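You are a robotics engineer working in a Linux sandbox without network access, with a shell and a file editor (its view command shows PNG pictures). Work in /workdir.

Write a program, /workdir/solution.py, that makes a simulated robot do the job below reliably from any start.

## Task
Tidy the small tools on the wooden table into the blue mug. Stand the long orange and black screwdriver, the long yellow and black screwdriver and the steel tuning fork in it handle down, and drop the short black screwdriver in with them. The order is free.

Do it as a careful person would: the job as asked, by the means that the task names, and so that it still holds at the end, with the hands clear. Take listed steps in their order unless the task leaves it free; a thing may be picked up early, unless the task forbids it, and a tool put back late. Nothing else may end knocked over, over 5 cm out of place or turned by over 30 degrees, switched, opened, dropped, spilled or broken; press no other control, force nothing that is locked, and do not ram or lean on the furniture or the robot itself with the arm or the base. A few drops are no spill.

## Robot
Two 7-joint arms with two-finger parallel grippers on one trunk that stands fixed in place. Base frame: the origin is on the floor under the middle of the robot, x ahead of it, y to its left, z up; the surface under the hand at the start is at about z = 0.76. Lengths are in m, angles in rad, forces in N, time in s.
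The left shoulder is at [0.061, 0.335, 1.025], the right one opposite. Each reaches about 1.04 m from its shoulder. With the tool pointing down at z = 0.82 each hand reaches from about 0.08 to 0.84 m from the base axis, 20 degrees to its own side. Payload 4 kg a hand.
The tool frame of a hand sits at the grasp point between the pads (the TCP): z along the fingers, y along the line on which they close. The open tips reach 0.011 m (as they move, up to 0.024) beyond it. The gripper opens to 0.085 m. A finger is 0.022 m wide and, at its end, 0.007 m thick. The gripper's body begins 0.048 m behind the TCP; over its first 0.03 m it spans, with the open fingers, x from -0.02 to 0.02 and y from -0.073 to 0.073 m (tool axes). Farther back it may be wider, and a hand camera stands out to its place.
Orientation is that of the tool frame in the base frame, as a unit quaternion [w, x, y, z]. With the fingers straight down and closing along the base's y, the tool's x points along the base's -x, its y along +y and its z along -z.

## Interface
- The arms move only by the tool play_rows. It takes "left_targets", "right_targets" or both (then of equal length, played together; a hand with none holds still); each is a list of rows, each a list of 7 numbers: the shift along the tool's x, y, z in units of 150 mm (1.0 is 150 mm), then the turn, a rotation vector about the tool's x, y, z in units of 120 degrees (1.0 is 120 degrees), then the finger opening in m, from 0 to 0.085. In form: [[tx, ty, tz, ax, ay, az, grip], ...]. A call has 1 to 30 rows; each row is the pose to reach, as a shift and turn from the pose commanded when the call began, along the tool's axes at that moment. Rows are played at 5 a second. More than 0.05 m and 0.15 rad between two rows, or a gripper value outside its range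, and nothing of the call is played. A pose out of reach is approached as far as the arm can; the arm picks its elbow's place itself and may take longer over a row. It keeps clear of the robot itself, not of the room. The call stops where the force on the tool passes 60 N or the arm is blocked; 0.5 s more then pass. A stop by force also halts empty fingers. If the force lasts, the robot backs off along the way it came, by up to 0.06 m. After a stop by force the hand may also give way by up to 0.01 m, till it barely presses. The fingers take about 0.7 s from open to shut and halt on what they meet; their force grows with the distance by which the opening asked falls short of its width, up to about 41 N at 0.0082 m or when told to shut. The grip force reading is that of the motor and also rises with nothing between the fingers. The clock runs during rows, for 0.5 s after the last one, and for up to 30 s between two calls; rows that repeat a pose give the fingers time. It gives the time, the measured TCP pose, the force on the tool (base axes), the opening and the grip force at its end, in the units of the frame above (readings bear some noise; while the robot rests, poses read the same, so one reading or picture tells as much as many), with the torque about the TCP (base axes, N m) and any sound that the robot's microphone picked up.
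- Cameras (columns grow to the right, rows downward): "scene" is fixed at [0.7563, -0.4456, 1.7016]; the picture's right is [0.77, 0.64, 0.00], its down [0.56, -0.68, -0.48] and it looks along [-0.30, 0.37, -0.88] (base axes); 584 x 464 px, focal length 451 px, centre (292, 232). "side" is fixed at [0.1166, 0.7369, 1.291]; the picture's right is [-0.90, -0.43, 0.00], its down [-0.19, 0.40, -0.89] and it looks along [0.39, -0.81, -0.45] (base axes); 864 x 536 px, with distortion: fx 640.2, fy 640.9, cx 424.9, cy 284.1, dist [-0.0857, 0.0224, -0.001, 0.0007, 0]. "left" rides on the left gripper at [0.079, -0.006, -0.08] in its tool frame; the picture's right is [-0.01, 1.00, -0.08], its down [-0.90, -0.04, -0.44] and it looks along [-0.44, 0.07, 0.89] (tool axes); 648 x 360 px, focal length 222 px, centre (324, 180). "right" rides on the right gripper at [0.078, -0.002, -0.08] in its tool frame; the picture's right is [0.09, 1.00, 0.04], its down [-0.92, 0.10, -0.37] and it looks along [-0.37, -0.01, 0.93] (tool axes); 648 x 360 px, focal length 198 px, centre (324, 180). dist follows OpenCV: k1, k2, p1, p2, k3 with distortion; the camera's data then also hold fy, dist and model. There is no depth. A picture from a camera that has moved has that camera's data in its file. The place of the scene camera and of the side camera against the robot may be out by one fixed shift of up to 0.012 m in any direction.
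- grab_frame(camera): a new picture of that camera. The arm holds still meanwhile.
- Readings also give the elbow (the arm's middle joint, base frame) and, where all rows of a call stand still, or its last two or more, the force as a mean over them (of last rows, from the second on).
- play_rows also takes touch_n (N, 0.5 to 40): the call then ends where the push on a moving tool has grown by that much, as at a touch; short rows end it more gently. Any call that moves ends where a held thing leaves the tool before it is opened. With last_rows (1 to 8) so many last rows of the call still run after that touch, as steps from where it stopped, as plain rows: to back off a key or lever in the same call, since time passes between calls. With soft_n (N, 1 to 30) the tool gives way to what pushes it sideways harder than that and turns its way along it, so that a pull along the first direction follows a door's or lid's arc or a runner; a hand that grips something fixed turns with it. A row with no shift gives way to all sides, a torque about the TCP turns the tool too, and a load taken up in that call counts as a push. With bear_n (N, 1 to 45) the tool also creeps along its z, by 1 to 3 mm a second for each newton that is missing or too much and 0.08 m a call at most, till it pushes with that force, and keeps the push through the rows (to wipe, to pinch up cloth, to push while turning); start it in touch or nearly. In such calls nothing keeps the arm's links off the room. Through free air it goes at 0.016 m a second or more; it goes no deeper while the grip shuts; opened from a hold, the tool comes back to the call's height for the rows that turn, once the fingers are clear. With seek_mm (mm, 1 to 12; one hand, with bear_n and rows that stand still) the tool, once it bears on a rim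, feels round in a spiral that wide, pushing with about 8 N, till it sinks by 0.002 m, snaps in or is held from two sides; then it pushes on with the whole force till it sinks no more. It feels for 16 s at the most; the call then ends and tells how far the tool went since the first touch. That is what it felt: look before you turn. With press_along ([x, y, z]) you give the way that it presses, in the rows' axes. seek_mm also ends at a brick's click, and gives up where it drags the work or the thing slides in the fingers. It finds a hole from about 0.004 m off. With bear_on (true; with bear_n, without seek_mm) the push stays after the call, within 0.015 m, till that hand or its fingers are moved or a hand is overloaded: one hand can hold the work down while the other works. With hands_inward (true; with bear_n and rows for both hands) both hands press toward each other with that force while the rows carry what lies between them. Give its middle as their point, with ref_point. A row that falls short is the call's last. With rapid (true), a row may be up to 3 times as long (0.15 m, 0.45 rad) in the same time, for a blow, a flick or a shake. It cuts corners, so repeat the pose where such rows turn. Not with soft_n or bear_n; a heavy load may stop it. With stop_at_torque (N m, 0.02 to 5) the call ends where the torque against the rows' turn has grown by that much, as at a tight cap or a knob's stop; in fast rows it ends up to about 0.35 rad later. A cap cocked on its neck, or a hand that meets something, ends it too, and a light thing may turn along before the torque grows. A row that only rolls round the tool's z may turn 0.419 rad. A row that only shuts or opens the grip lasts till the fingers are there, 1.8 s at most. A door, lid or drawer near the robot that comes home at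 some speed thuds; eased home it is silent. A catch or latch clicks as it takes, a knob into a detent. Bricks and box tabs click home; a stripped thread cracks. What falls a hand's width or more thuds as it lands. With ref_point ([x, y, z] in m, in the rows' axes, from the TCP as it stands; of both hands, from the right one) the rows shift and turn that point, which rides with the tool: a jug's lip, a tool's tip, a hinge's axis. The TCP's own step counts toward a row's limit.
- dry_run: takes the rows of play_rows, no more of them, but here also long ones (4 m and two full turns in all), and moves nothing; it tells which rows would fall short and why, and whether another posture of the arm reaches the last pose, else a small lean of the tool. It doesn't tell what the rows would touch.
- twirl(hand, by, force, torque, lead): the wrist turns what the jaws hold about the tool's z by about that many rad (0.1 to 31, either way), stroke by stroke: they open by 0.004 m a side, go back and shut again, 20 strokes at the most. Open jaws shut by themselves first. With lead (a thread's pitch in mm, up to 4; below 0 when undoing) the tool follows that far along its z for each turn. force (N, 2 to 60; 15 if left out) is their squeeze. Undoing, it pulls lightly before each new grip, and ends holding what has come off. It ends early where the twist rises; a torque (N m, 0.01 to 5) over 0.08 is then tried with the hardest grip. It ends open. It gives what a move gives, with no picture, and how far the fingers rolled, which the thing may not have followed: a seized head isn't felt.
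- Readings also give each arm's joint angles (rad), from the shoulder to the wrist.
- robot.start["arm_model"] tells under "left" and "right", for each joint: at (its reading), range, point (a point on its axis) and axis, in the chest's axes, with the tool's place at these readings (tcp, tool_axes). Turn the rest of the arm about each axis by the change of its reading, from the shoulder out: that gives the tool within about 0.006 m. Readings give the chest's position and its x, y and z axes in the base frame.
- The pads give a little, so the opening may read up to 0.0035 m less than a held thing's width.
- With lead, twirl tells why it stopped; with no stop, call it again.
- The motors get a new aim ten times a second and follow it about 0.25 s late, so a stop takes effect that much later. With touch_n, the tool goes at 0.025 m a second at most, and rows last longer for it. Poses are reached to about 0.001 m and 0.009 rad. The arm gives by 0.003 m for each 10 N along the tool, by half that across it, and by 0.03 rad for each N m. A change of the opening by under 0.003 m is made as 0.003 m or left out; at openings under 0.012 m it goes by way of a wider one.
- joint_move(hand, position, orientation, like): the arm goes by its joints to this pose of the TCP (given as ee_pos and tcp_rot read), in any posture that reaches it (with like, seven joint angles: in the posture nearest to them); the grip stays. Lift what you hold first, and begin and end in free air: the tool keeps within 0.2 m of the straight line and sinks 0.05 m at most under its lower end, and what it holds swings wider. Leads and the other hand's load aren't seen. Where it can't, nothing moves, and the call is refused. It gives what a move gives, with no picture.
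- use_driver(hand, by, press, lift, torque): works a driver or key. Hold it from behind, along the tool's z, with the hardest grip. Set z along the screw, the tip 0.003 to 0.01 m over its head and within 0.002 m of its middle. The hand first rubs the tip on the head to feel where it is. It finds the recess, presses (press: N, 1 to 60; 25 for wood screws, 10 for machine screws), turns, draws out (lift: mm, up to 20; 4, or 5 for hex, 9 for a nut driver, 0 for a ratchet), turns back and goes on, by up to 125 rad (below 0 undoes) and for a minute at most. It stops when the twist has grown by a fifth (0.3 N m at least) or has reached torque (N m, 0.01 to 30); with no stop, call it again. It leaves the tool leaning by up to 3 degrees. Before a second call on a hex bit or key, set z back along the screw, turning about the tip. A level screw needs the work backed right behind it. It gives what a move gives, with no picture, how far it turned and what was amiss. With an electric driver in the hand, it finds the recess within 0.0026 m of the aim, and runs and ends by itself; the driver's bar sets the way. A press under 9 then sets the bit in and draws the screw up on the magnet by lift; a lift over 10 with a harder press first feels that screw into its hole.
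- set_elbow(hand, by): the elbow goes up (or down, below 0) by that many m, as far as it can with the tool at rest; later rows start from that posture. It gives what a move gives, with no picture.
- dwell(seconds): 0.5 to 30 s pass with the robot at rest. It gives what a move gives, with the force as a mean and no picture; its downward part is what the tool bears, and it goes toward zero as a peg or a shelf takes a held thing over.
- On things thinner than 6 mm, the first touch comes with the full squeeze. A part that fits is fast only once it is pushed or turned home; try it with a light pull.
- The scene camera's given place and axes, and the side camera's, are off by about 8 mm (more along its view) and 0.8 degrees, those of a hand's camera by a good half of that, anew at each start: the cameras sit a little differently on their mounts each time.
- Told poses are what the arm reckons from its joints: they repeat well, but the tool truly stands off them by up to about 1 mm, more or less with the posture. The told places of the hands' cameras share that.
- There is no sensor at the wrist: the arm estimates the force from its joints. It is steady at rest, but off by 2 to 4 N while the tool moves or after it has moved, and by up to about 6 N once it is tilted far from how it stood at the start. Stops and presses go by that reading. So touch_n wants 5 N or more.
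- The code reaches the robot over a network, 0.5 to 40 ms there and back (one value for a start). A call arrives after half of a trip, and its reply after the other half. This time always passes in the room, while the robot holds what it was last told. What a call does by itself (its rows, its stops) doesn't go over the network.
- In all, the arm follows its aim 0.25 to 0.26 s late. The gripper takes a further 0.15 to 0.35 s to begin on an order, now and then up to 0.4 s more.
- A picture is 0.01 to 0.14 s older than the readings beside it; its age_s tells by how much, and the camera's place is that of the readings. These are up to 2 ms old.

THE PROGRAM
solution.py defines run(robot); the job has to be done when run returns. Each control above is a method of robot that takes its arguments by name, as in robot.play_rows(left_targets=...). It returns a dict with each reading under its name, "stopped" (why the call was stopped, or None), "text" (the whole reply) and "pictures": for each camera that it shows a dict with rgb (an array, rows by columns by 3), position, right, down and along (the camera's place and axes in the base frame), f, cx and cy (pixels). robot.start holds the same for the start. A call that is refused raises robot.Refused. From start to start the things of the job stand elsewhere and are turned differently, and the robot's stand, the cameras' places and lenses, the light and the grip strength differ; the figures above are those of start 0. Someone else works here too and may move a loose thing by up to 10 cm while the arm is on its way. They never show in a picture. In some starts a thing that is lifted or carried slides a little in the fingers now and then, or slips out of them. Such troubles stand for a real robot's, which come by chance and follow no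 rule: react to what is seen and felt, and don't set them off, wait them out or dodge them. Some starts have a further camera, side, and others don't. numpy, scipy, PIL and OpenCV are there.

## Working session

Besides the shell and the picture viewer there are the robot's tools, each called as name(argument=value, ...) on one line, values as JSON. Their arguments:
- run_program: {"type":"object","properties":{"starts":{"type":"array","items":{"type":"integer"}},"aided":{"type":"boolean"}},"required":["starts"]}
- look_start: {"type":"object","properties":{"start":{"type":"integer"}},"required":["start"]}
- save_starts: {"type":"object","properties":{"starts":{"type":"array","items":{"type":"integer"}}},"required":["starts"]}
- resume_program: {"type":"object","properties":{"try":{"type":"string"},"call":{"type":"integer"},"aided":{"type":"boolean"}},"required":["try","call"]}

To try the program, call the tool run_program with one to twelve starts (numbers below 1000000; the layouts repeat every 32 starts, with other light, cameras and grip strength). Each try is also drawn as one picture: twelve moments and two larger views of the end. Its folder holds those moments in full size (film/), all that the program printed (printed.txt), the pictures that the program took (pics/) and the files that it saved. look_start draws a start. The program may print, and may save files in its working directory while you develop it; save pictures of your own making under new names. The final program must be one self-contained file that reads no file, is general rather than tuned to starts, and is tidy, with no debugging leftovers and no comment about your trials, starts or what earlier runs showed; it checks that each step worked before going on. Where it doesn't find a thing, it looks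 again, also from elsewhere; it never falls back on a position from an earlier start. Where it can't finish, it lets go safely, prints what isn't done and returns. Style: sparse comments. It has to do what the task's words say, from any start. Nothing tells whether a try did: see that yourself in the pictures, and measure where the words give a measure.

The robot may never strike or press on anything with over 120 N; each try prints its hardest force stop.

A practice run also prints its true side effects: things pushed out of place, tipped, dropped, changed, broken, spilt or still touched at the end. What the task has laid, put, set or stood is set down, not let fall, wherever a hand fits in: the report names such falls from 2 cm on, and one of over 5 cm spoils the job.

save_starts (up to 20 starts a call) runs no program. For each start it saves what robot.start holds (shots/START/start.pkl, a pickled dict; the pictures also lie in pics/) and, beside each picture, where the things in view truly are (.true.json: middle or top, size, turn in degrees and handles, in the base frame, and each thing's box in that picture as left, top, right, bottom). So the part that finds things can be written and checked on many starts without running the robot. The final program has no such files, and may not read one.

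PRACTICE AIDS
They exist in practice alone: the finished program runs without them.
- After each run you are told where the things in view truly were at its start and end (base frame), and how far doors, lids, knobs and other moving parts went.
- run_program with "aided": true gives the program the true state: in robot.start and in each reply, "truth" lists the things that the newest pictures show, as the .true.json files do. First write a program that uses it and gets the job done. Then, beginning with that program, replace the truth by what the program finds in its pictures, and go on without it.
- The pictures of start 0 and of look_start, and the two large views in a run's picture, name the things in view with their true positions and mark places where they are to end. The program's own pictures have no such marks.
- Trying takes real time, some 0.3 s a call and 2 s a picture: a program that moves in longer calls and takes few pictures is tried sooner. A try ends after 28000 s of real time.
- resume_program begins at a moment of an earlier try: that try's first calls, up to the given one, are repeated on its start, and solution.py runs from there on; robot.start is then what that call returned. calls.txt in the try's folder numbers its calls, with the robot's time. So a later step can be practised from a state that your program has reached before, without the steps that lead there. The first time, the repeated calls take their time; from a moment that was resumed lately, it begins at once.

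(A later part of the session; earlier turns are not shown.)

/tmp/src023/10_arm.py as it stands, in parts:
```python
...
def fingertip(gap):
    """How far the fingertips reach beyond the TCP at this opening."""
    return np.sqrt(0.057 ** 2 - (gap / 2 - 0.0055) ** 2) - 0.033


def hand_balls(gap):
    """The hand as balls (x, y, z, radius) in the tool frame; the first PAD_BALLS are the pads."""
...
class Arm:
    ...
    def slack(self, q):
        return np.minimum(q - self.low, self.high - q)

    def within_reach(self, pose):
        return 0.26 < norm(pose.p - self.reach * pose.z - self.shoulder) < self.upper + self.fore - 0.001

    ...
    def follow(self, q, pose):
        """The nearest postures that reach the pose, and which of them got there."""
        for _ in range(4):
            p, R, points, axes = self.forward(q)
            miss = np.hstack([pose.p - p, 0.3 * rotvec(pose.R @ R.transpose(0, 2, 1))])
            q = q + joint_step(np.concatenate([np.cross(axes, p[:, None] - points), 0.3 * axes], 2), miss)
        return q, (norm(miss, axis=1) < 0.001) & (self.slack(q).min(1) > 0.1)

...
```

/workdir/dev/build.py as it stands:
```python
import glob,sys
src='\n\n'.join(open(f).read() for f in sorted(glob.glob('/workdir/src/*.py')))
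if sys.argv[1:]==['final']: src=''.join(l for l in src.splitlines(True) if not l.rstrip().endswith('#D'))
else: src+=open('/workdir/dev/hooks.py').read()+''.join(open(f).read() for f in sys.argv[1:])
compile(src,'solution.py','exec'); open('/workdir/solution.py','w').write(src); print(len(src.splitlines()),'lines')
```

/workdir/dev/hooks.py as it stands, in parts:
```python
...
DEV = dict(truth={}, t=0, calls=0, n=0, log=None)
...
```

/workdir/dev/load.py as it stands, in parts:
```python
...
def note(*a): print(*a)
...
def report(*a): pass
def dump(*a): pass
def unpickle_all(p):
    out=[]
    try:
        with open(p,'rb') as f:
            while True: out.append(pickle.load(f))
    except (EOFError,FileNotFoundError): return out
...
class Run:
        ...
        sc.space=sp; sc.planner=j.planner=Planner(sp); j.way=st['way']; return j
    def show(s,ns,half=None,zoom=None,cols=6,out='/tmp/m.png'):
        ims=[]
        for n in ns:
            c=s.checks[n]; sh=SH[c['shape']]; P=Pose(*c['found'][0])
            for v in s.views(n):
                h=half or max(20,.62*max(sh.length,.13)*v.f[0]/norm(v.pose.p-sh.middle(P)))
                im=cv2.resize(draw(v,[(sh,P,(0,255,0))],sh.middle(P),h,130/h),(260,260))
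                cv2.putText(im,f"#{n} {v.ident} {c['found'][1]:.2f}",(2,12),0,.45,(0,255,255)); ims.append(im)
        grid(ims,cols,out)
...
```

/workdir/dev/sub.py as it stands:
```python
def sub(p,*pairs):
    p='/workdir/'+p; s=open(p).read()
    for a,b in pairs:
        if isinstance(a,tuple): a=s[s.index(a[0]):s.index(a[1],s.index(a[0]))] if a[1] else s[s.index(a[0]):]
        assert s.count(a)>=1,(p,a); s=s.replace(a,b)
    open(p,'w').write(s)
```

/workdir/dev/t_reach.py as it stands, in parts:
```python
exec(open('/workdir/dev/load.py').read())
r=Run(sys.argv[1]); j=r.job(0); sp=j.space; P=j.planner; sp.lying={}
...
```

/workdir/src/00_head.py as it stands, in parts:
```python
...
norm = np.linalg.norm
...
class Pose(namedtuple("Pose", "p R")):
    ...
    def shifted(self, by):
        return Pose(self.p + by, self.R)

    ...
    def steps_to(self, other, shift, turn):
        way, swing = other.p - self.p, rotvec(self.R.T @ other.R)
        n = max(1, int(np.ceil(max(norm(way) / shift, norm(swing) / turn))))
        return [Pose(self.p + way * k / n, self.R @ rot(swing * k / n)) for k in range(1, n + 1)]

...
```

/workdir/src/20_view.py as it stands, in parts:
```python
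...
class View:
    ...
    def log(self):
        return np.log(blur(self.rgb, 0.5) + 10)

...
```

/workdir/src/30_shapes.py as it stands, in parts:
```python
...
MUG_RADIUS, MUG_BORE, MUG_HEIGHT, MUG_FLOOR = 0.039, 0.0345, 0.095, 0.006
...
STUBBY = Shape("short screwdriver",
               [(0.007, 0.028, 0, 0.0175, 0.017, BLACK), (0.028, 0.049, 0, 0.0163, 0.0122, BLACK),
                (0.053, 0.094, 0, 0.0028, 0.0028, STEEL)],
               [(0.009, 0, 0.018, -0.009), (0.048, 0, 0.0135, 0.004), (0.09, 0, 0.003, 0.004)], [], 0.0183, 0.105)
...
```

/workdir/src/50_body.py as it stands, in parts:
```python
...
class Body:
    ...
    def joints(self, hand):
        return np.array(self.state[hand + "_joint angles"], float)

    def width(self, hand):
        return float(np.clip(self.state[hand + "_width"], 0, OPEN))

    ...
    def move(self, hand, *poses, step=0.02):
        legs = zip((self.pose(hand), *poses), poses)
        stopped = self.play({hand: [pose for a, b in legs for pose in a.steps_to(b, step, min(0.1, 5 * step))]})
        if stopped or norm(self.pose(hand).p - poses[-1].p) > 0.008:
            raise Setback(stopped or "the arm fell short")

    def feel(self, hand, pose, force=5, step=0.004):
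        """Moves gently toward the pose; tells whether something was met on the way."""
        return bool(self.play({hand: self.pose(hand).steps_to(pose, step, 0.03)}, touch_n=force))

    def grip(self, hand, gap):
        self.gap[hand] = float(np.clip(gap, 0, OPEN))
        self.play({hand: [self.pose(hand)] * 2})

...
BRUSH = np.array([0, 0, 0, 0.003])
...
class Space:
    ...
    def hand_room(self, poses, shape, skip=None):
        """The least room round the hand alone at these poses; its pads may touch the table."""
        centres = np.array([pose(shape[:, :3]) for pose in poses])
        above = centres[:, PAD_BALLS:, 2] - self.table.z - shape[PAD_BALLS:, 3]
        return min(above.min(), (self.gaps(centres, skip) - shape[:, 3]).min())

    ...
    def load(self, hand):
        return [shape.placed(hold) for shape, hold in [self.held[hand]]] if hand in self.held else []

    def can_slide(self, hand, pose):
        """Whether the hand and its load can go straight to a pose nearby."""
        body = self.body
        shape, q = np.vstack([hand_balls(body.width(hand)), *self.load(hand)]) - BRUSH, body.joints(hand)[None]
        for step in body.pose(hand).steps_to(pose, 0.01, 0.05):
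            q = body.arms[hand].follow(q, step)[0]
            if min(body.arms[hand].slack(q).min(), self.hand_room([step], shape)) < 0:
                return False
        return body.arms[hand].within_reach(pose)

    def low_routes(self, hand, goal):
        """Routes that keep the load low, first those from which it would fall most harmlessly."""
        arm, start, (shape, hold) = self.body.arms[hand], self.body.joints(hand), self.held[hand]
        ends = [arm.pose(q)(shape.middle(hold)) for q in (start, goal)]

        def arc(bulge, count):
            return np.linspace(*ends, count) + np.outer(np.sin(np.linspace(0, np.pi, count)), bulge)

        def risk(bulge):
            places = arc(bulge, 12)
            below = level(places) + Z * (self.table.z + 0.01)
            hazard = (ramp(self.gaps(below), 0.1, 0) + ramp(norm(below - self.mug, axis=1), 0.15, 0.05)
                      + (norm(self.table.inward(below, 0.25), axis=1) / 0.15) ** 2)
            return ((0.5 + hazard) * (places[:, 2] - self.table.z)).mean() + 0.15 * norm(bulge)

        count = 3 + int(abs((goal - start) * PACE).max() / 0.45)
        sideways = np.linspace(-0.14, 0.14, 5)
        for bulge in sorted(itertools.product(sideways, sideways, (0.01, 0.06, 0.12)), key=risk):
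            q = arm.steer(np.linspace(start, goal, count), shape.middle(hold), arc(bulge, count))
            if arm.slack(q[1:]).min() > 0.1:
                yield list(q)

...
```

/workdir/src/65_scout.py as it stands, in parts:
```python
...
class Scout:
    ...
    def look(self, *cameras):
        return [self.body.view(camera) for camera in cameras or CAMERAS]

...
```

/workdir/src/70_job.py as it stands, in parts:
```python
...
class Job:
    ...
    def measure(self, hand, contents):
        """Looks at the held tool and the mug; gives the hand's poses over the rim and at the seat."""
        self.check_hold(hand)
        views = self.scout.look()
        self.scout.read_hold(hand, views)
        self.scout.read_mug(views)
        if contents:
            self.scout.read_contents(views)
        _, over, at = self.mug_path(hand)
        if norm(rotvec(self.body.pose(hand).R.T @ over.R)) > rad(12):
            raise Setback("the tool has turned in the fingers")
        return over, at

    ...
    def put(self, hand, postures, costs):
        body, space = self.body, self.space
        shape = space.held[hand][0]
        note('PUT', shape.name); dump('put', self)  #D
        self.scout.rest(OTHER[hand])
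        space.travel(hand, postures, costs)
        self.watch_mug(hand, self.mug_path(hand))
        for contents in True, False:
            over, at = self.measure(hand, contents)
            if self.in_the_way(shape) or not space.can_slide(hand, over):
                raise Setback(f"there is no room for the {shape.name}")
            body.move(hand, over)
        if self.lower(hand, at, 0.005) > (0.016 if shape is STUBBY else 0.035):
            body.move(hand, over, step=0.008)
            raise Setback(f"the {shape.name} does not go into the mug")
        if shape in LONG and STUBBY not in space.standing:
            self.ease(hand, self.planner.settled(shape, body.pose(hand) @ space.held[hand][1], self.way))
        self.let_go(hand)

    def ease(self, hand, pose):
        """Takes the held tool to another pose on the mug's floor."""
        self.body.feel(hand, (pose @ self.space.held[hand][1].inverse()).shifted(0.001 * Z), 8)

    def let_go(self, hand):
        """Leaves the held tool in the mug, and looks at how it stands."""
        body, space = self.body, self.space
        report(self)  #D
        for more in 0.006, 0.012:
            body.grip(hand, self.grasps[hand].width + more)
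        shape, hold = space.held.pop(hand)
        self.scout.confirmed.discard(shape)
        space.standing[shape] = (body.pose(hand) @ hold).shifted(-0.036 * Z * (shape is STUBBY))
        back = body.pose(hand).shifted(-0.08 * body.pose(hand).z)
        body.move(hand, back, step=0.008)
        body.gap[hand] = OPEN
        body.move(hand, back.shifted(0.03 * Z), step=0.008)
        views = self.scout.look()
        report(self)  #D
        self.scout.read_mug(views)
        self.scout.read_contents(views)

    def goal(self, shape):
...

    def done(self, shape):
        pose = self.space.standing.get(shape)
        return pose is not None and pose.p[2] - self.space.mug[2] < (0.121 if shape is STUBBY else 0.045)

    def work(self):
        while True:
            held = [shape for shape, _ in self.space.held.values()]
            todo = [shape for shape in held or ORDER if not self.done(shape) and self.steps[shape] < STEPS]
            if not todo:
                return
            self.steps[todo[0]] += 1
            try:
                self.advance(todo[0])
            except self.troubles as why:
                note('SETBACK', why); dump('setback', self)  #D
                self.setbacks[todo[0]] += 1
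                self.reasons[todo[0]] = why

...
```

View /tmp/m.png

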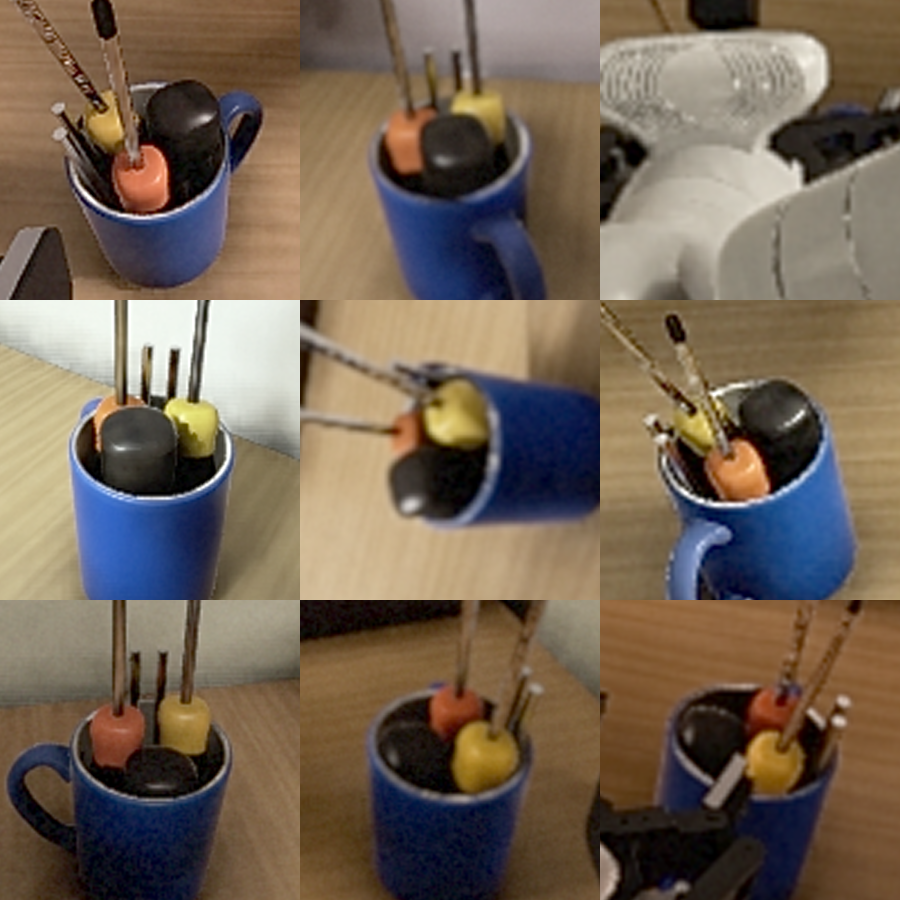

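```bash
cd /workdir && cat > /tmp/e.py <<'EOF'
exec(open('/workdir/dev/sub.py').read())
sub('src/70_job.py',('''        self.let_go(hand)

    def ease(''','''        self.let_go(hand)
        if shape is STUBBY and self.raised(shape) > 0.005:
            self.nudge(hand)

    def nudge(self, hand):
        """Presses the short screwdriver lightly down with the shut fingers, where it has caught between the others."""
        body, space, home = self.body, self.space, self.body.pose(hand)
        top = space.standing[STUBBY](0.016 * Z) + 0.016 * Z
        at = home.shifted(top - home(np.array([-0.011, 0, fingertip(0) - 0.001])))
        above, down = at.shifted(0.01 * Z), at.shifted(Z * (0.002 - self.raised(STUBBY)))
        note('NUDGE', self.raised(STUBBY), space.hand_room([down], hand_balls(0) - BRUSH, STUBBY))  #D
        if not all(space.can_slide(hand, pose, 0, STUBBY) for pose in (above, down.shifted(0.003 * Z))):
            return
        body.grip(hand, 0)
        try:
            body.move(hand, above, step=0.008)
            body.feel(hand, down, 6, 0.0015)
            note('pressed', body.pose(hand).p - down.p, body.state[hand + '_contact_force'])  #D
            space.standing[STUBBY] = space.standing[STUBBY].shifted(Z * (body.pose(hand).p - at.p))
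        finally:
            body.move(hand, above, home, step=0.008)
        self.inspect()

    def ease('''),
('''        views = self.scout.look()
        report(self)  #D
''','''        self.inspect()

    def inspect(self):
        views = self.scout.look()
        report(self)  #D
'''),
(('    def done(self, shape):','    def work(self):'),'''    def raised(self, shape):
        """How far a tool in the mug is off its floor."""
        pose, floor = self.space.standing[shape], self.space.mug[2] + MUG_FLOOR
        return (pose(0.016 * Z)[2] + 0.016 - shape.length if shape is STUBBY else pose.p[2]) - floor

    def done(self, shape):
        return shape in self.space.standing and self.raised(shape) < (0.021 if shape is STUBBY else 0.039)

'''))
sub('src/50_body.py',(('    def can_slide(self, hand, pose):','    def low_routes('),'''    def can_slide(self, hand, pose, gap=None, skip=None):
        """Whether the hand and its load can go straight to a pose nearby."""
        body, q = self.body, self.body.joints(hand)[None]
        shape = np.vstack([hand_balls(body.width(hand) if gap is None else gap), *self.load(hand)]) - BRUSH
        for step in body.pose(hand).steps_to(pose, 0.01, 0.05):
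            q = body.arms[hand].follow(q, step)[0]
            if min(body.arms[hand].slack(q).min(), self.hand_room([step], shape, skip)) < 0:
                return False
        return body.arms[hand].within_reach(pose)

'''))
EOF
python3 /tmp/e.py
python3 - <<'EOF'
s=open('/workdir/dev/load.py').read()
job=s[s.index('def unpickle_all'):s.index('    def show(s,ns')]
open('/workdir/dev/x_resume.py','w').write('\n'+job+'''
def _run(robot):
    import glob
    st=robot.start; truth=DEV['truth']
    def off(d):
        e=unpickle_all(d+'/states.pkl')[-1]; return norm(np.array(e['truth']['mug']['centre'])-truth['mug']['centre'])+norm(np.array(e['truth']['stubby screwdriver']['centre'])-truth['stubby screwdriver']['centre'])
    r=Run.__new__(Run); r.d=min(glob.glob('/workdir/runs/029_start*'),key=off); r.states=unpickle_all(r.d+'/states.pkl'); note(r.d)
    j=DEV['job']=r.job(-1); j.body.robot=robot; j.body.state=robot.dwell(seconds=.5)
    hand,=[s for s in r.states if s['tag']=='put'][-1]['held']
    report(j); j.nudge(hand)
''')
EOF
python3 dev/build.py dev/x_resume.py; for s in 56 58 62; do grep TRUE runs/029_start$s/log.txt | tail -1 | cut -c1-20; done
python3 - <<'EOF'
import re,glob
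for d in sorted(glob.glob('/workdir/runs/02[49]_*')):
    L=open(d+'/log.txt').read().splitlines()
    t=[l for l in L if 'TRUE' in l][-1]; f=[l for l in L if 'standing short' in l][-1]
    print(re.findall(r'-?\d+',t.split('stub')[1])[:3], f.split('AT')[1][:16],end=' | ')
EOF
```

```text
1936 lines
[181 317s]   TRUE mu
[232 411s]   TRUE mu
[249 413s]   TRUE mu
['-19', '-1', '88']  [[-18, -2, 94], | ['-18', '-1', '80']  [[-18, 0, 84],  | ['-18', '-3', '83']  [[-19, -3, 91], | ['-19', '-2', '92']  [[-18, -2, 95], | ['-18', '0', '93']  [[-18, 1, 98],  | ['-17', '-2', '84']  [[-15, -6, 96], | ['-17', '-5', '91']  [[-17, -7, 95], | ['-18', '-4', '87']  [[-17, -2, 92], | ['-20', '-1', '94']  [[-18, -1, 98], | ['-19', '-3', '80']  [[-18, -3, 85], | ['-19', '-2', '81']  [[-20, -4, 98], | ['-18', '-4', '84']  [[-19, -4, 92], | ['-18', '-5', '81']  [[-18, -4, 84], | ['-17', '-5', '89']  [[-18, -3, 94], | ['-18', '-5', '83']  [[-16, -2, 88], | ['-19', '-3', '81']  [[-17, -3, 85], | ['-17', '-1', '95']  [[-13, -1, 93], | ['-18', '1', '87']  [[-17, -1, 90], | ['-19', '-3', '101']  [[-19, -5, 104] | ['-18', '-5', '84']  [[-20, -3, 90], | ['-19', '-4', '80']  [[-18, -4, 85], | ['-19', '-2', '80']  [[-16, -2, 84], | ['-16', '6', '100']  [[-16, 5, 104], | ['-19', '1', '81']  [[-17, 1, 87],  | 
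```

resume_program(try="029_start58", call=232, aided=true)

```text
start 58: the program ran to its end; ended at 424 s after 8 calls; force stops 0; side effects: none; picture: runs/030_start58/film.png
truly, at the start (base frame, m): cross screwdriver middle [0.239, 0.216, 0.776], turned -122.0 degrees; mug middle [0.622, 0.097, 0.808], turned -138.0 degrees; flat screwdriver middle [0.777, -0.115, 0.776], turned -56.0 degrees; tuning fork middle [0.433, 0.14, 0.764], turned 132.0 degrees; stubby screwdriver middle [0.271, 0.01, 0.777], turned 167.0 degrees; trumpet middle [0.408, 0.478, 0.819], turned -83.0 degrees; trumpet third valve middle [0.463, 0.48, 0.784], slid to -0.0 (shut 0.0, open 0.015); trumpet second valve middle [0.46, 0.505, 0.784], slid to -0.0 (shut 0.0, open 0.015); trumpet first valve middle [0.457, 0.53, 0.784], slid to -0.0 (shut 0.0, open 0.015); kitchen scale middle [0.473, -0.295, 0.77], turned -89.0 degrees; kitchen scale tare button middle [0.388, -0.351, 0.78], slid to -0.0 (shut 0.0, open 0.002); trumpet case lid middle [0.671, 0.617, 0.899], turned to -0.0 degrees (shut 0.0, open 92.0)
truly, at the end (base frame, m): cross screwdriver middle [0.633, 0.13, 0.869], turned 172.0 degrees; mug middle [0.621, 0.101, 0.808], turned -140.0 degrees; flat screwdriver middle [0.652, 0.1, 0.875], turned 13.0 degrees; tuning fork middle [0.66, 0.119, 0.829], turned 8.0 degrees; stubby screwdriver middle [0.616, 0.104, 0.825], turned 176.0 degrees; trumpet middle [0.408, 0.478, 0.819], turned -83.0 degrees; trumpet third valve middle [0.463, 0.48, 0.784], slid to -0.0 (shut 0.0, open 0.015); trumpet second valve middle [0.46, 0.505, 0.784], slid to -0.0 (shut 0.0, open 0.015); kitchen scale middle [0.473, -0.295, 0.77], turned -89.0 degrees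; trumpet case lid middle [0.671, 0.617, 0.899], turned to -0.0 degrees (shut 0.0, open 92.0); trumpet case middle [0.655, 0.617, 0.813], turned -89.0 degrees
truly, parts that move: trumpet third valve slides from 0 (shut) to 15 (open) mm: -0 at the start, -0 to -0 on the way, -0 at the end; trumpet second valve slides from 0 (shut) to 15 (open) mm: -0 at the start, -0 to -0 on the way, -0 at the end; trumpet first valve slides from 0 (shut) to 15 (open) mm: -0 at the start, -0 to -0 on the way, -0 at the end; kitchen scale tare button slides from 0 (shut) to 2 (open) mm: -0 at the start, -0 to -0 on the way, -0 at the end; trumpet case lid turns from 0 (shut) to 92 (open) degrees: -0 at the start, -0 to -0 on the way, -0 at the end
```

```bash
cd /workdir && cut -c1-200 runs/030_start58/log.txt
```

```text
[0 411s] /workdir/runs/029_start58
[1 412s]   TRUE mug [0. 0. 0.] 0 | cros [ 6 16 52] [  2  17 108] 93 | flat [  4 -16  54] [ 14 -17 114] 80 | tuni [26  0 68] 82 | stub [-19  -3 101] [-17  -5  75] 85
[1 412s] NUDGE 0.019558478786036226 0.01033682393187682
[4 421s] pressed [0.0002 0.0006 0.0098] [-1.2, 2.3, -2.4]
[8 424s]   TRUE mug [0. 0. 0.] 0 | cros [ 6 16 52] [  3  17 108] 93 | flat [  4 -17  54] [ 14 -17 114] 80 | tuni [26  0 68] 82 | stub [-17  -4  89] [-20  -3  64] 93
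[8 424s] #1 mug mug q 0.86 seen 0.54 d [0 0 0] [0 0 0] ERR [-0.  -0.6 -0.6]
[8 424s] #2 standing short  q 0.50 seen 0.33 d [-1  1  0] [1 0 0] H [ 4  2 22] AT [[-18, -5, 97], [26, -20, 39]]
[8 424s] #3 standing yellow q 0.72 seen 0.77 d [ 1 -1 -1] [0 0 0] H [ 2  1 48] AT [[-1, -16, 23], [15, -16, 95]]
[8 424s] #4 standing orange q 0.63 seen 0.79 d [0 1 0] [1 0 0] H [ 1  0 47] AT [[7, 16, 21], [7, 18, 95]]
[8 424s] #5 standing tuning q 0.70 seen 0.48 d [ 0  1 -1] [ 0 -1 -9] ERR [ 3.9  3.3 -3.2] AT [[30, 5, 20], [32, 1, 94]]
[8 424s] end 164 MB 2 cpu
```

resume_program(try="029_start62", call=249, aided=true)

```text
start 62: the program ran to its end; ended at 426 s after 8 calls; force stops 0; side effects: none; picture: runs/031_start62/film.png
truly, at the start (base frame, m): cross screwdriver middle [0.751, 0.247, 0.778], turned 19.0 degrees; mug middle [0.787, 0.105, 0.81], turned 64.0 degrees; flat screwdriver middle [0.871, -0.197, 0.778], turned 72.0 degrees; tuning fork middle [0.673, -0.013, 0.766], turned 77.0 degrees; stubby screwdriver middle [0.34, -0.128, 0.779], turned -92.0 degrees; trumpet middle [0.477, 0.632, 0.821], turned -100.0 degrees; kitchen scale tare button middle [0.493, -0.268, 0.782], slid to -0.0 (shut 0.0, open 0.002); kitchen scale middle [0.582, -0.218, 0.772], turned -93.0 degrees; trumpet third valve middle [0.531, 0.618, 0.786], slid to -0.0 (shut 0.0, open 0.015); trumpet second valve middle [0.535, 0.643, 0.786], slid to -0.0 (shut 0.0, open 0.015)
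truly, at the end (base frame, m): cross screwdriver middle [0.777, 0.108, 0.872], turned 48.0 degrees; mug middle [0.785, 0.106, 0.81], turned 60.0 degrees; flat screwdriver middle [0.796, 0.077, 0.876], turned 8.0 degrees; tuning fork middle [0.801, 0.102, 0.831], turned 12.0 degrees; stubby screwdriver middle [0.753, 0.087, 0.831], turned -176.0 degrees; kitchen scale middle [0.582, -0.218, 0.772], turned -93.0 degrees; kitchen scale tare button middle [0.493, -0.268, 0.782], slid to -0.0 (shut 0.0, open 0.002)
truly, parts that move: kitchen scale tare button slides from 0 (shut) to 2 (open) mm: -0 at the start, -0 to -0 on the way, -0 at the end; trumpet third valve slides from 0 (shut) to 15 (open) mm: -0 at the start, -0 to -0 on the way, -0 at the end; trumpet second valve slides from 0 (shut) to 15 (open) mm: -0 at the start, -0 to -0 on the way, -0 at the end; trumpet first valve slides from 0 (shut) to 15 (open) mm: -0 at the start, -0 to -0 on the way, -0 at the end; trumpet case lid turns from 0 (shut) to 92 (open) degrees: -0 at the start, -0 to -0 on the way, -0 at the end
```

```bash
cd /workdir && cut -c1-200 runs/031_start62/log.txt
```

```text
[0 413s] /workdir/runs/029_start62
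[1 414s]   TRUE mug [0. 0. 0.] 0 | cros [ 9 15 52] [  9  15 109] 90 | flat [ -3 -16  54] [ 10 -23 113] 81 | tuni [27 -3 68] 82 | stub [-16   6 100] [-20   6  74] 83
[1 414s] NUDGE 0.020463929643074308 0.010255988784403675
[4 422s] pressed [ 0.0008 -0.0001  0.0125] [0.0, -0.9, 1.7]
[8 425s]   TRUE mug [0. 0. 0.] 0 | cros [ 9 15 52] [  9  15 109] 90 | flat [ -3 -16  54] [ 10 -22 113] 81 | tuni [27 -3 68] 82 | stub [-15   6  93] [-22   8  68] 78
[8 425s] #1 mug mug q 0.88 seen 0.65 d [0 1 0] [0 0 0] ERR [-0.6  0.4 -0.7]
[8 425s] #2 standing short  q 0.80 seen 0.28 d [ 0 -1  1] [-1 -1  0] H [-2  2 20] AT [[-16, 4, 98], [-16, 3, 24]]
[8 425s] #3 standing yellow q 0.83 seen 0.81 d [-1  0  0] [0 1 0] H [-1  0 46] AT [[-12, -15, 26], [9, -20, 96]]
[8 425s] #4 standing orange q 0.79 seen 0.70 d [ 1  1 -1] [0 0 0] H [-2 -1 47] AT [[6, 13, 21], [12, 13, 95]]
[8 425s] #5 standing tuning q 0.72 seen 0.39 d [-5  0  0] [ 0  2 -1] ERR [ 3.7 -0.9 -2.9] AT [[27, -5, 21], [33, -6, 94]]
[8 425s] end 164 MB 2 cpu
```

```bash
cd /workdir && sed -i 's/body.feel(hand, down, 6, 0.0015)/body.feel(hand, down, 12, 0.0015)/' src/70_job.py && python3 dev/build.py dev/x_resume.py
```

```text
1936 lines
```

resume_program(try="029_start62", call=249, aided=true)

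```text
start 62: the program ran to its end; ended at 427 s after 8 calls; force stops 0; side effects: none; picture: runs/032_start62/film.png
truly, at the start (base frame, m): cross screwdriver middle [0.751, 0.247, 0.778], turned 19.0 degrees; mug middle [0.787, 0.105, 0.81], turned 64.0 degrees; flat screwdriver middle [0.871, -0.197, 0.778], turned 72.0 degrees; tuning fork middle [0.673, -0.013, 0.766], turned 77.0 degrees; stubby screwdriver middle [0.34, -0.128, 0.779], turned -92.0 degrees; trumpet middle [0.477, 0.632, 0.821], turned -100.0 degrees; kitchen scale tare button middle [0.493, -0.268, 0.782], slid to -0.0 (shut 0.0, open 0.002); kitchen scale middle [0.582, -0.218, 0.772], turned -93.0 degrees; trumpet third valve middle [0.531, 0.618, 0.786], slid to -0.0 (shut 0.0, open 0.015); trumpet second valve middle [0.535, 0.643, 0.786], slid to -0.0 (shut 0.0, open 0.015)
truly, at the end (base frame, m): cross screwdriver middle [0.777, 0.108, 0.872], turned 44.0 degrees; mug middle [0.785, 0.106, 0.81], turned 60.0 degrees; flat screwdriver middle [0.796, 0.077, 0.876], turned 8.0 degrees; tuning fork middle [0.801, 0.102, 0.831], turned 12.0 degrees; stubby screwdriver middle [0.753, 0.087, 0.829], turned 176.0 degrees; kitchen scale middle [0.582, -0.218, 0.772], turned -93.0 degrees; kitchen scale tare button middle [0.493, -0.268, 0.782], slid to -0.0 (shut 0.0, open 0.002)
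truly, parts that move: kitchen scale tare button slides from 0 (shut) to 2 (open) mm: -0 at the start, -0 to -0 on the way, -0 at the end; trumpet third valve slides from 0 (shut) to 15 (open) mm: -0 at the start, -0 to -0 on the way, -0 at the end; trumpet second valve slides from 0 (shut) to 15 (open) mm: -0 at the start, -0 to -0 on the way, -0 at the end
```

```bash
cd /workdir && grep -E 'TRUE|pressed' runs/032_start62/log.txt | cut -c1-200
```

```text
[1 414s]   TRUE mug [0. 0. 0.] 0 | cros [ 9 15 52] [  9  15 109] 90 | flat [ -3 -16  54] [ 10 -23 113] 81 | tuni [27 -3 68] 82 | stub [-16   6 100] [-20   6  74] 83
[4 424s] pressed [ 0.0009 -0.0006  0.0111] [0.1, -1.0, 1.8]
[8 427s]   TRUE mug [0. 0. 0.] 0 | cros [ 9 15 52] [  9  15 109] 90 | flat [ -2 -17  54] [ 10 -22 113] 81 | tuni [27 -3 68] 82 | stub [-15   4  91] [-22   8  66] 77
```

```bash
cd /workdir && sed -i 's/body.feel(hand, down, 12, 0.0015)/body.feel(hand, down, 9, 0.0015)/; s/self.raised(shape) > 0.005/self.raised(shape) > 0.008/' src/70_job.py && python3 dev/build.py; for s in 54 58; do grep -B6 -A6 'did not get round' runs/029_start$s/log.txt | cut -c1-150; echo; done; grep -h REFUSED runs/029_*/log.txt | cut -c1-200
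```

```text
1899 lines
[121 211s]   leeway yellow screwdriver [14, -4]
[121 211s] PICK yellow screwdriver right 0.18 [-0.9659  0.     -0.2588]
[126 221s] #25 lying yellow q 0.87 seen 1.17 d [0 1 1] [1 0 0] H [-1 -2 48]
[128 222s] #26 lying yellow q 0.83 seen 0.99 d [0 2 0] [0 0 0] H [-1 -3 49]
[130 226s] touch [-0.001   0.0006  0.0053] [1.9, 1.4, -2.5]
[132 227s] #27 lying yellow q 0.78 seen 0.86 d [0 0 0] [0 0 0] H [-1 -2 48]
[134 230s] SETBACK the fingers did not get round the yellow screwdriver
[134 230s]   leeway yellow screwdriver [14, -4]
[134 230s] PICK yellow screwdriver right 0.18 [-0.9659  0.     -0.2588]
[139 242s] #28 lying yellow q 0.85 seen 1.25 d [ 0 -1  2] [0 0 0] H [-1 -1 46]
[141 244s] #29 lying yellow q 0.88 seen 0.93 d [0 0 1] [0 0 0] H [-1 -2 46]
[144 248s] #30 lying yellow q 0.85 seen 0.91 d [-1  0  1] [0 0 0] H [ 0 -2 45]
[145 250s] width 0.0275

[99 192s] PICK yellow screwdriver right 0.41 [-0.9848 -0.1736  0.    ]
[102 207s]   DETOUR right False
[110 221s] #21 lying yellow q 0.82 seen 0.98 d [ 0  1 -1] [1 0 0] H [ 0  0 48]
[112 222s] #22 lying yellow q 0.81 seen 0.76 d [0 0 0] [0 0 0] H [ 0  0 48]
[114 226s] touch [-0.0002 -0.0015  0.0111] [-0.5, 1.9, -3.1]
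[116 226s] #23 lying yellow q 0.81 seen 0.75 d [ 0 -1  0] [-1  0  0] H [ 0  0 48]
[118 229s] SETBACK the fingers did not get round the yellow screwdriver
[118 229s]   leeway yellow screwdriver [18, -2]
[118 229s] PICK yellow screwdriver right 0.41 [-0.9848 -0.1736  0.    ]
[122 232s] #24 lying yellow q 0.83 seen 0.98 d [0 0 0] [0 0 0] H [ 0  0 48]
[124 234s] #25 lying yellow q 0.81 seen 0.76 d [0 0 0] [0 0 0] H [ 0  0 48]
[127 237s] #26 lying yellow q 0.76 seen 0.74 d [ 0 -1  0] [-1  0  0] H [ 0  0 48]
[128 239s] width 0.0339

[145 283s] REFUSED joint_move it found no way there; nothing moved
[73 135s] REFUSED joint_move it found no way there; nothing moved
[122 212s] REFUSED joint_move it found no way there; nothing moved
```

```bash
cd /workdir && python3 dev/build.py final && python3 dev/lint.py && awk 'length>120' solution.py; grep -nE '\b(note|check|dump|report)\(' solution.py
```

```text
1799 lines
undefined []
unused ['__matmul__', 'run', '__init__', '_', '__call__']
unused attrs set()
```

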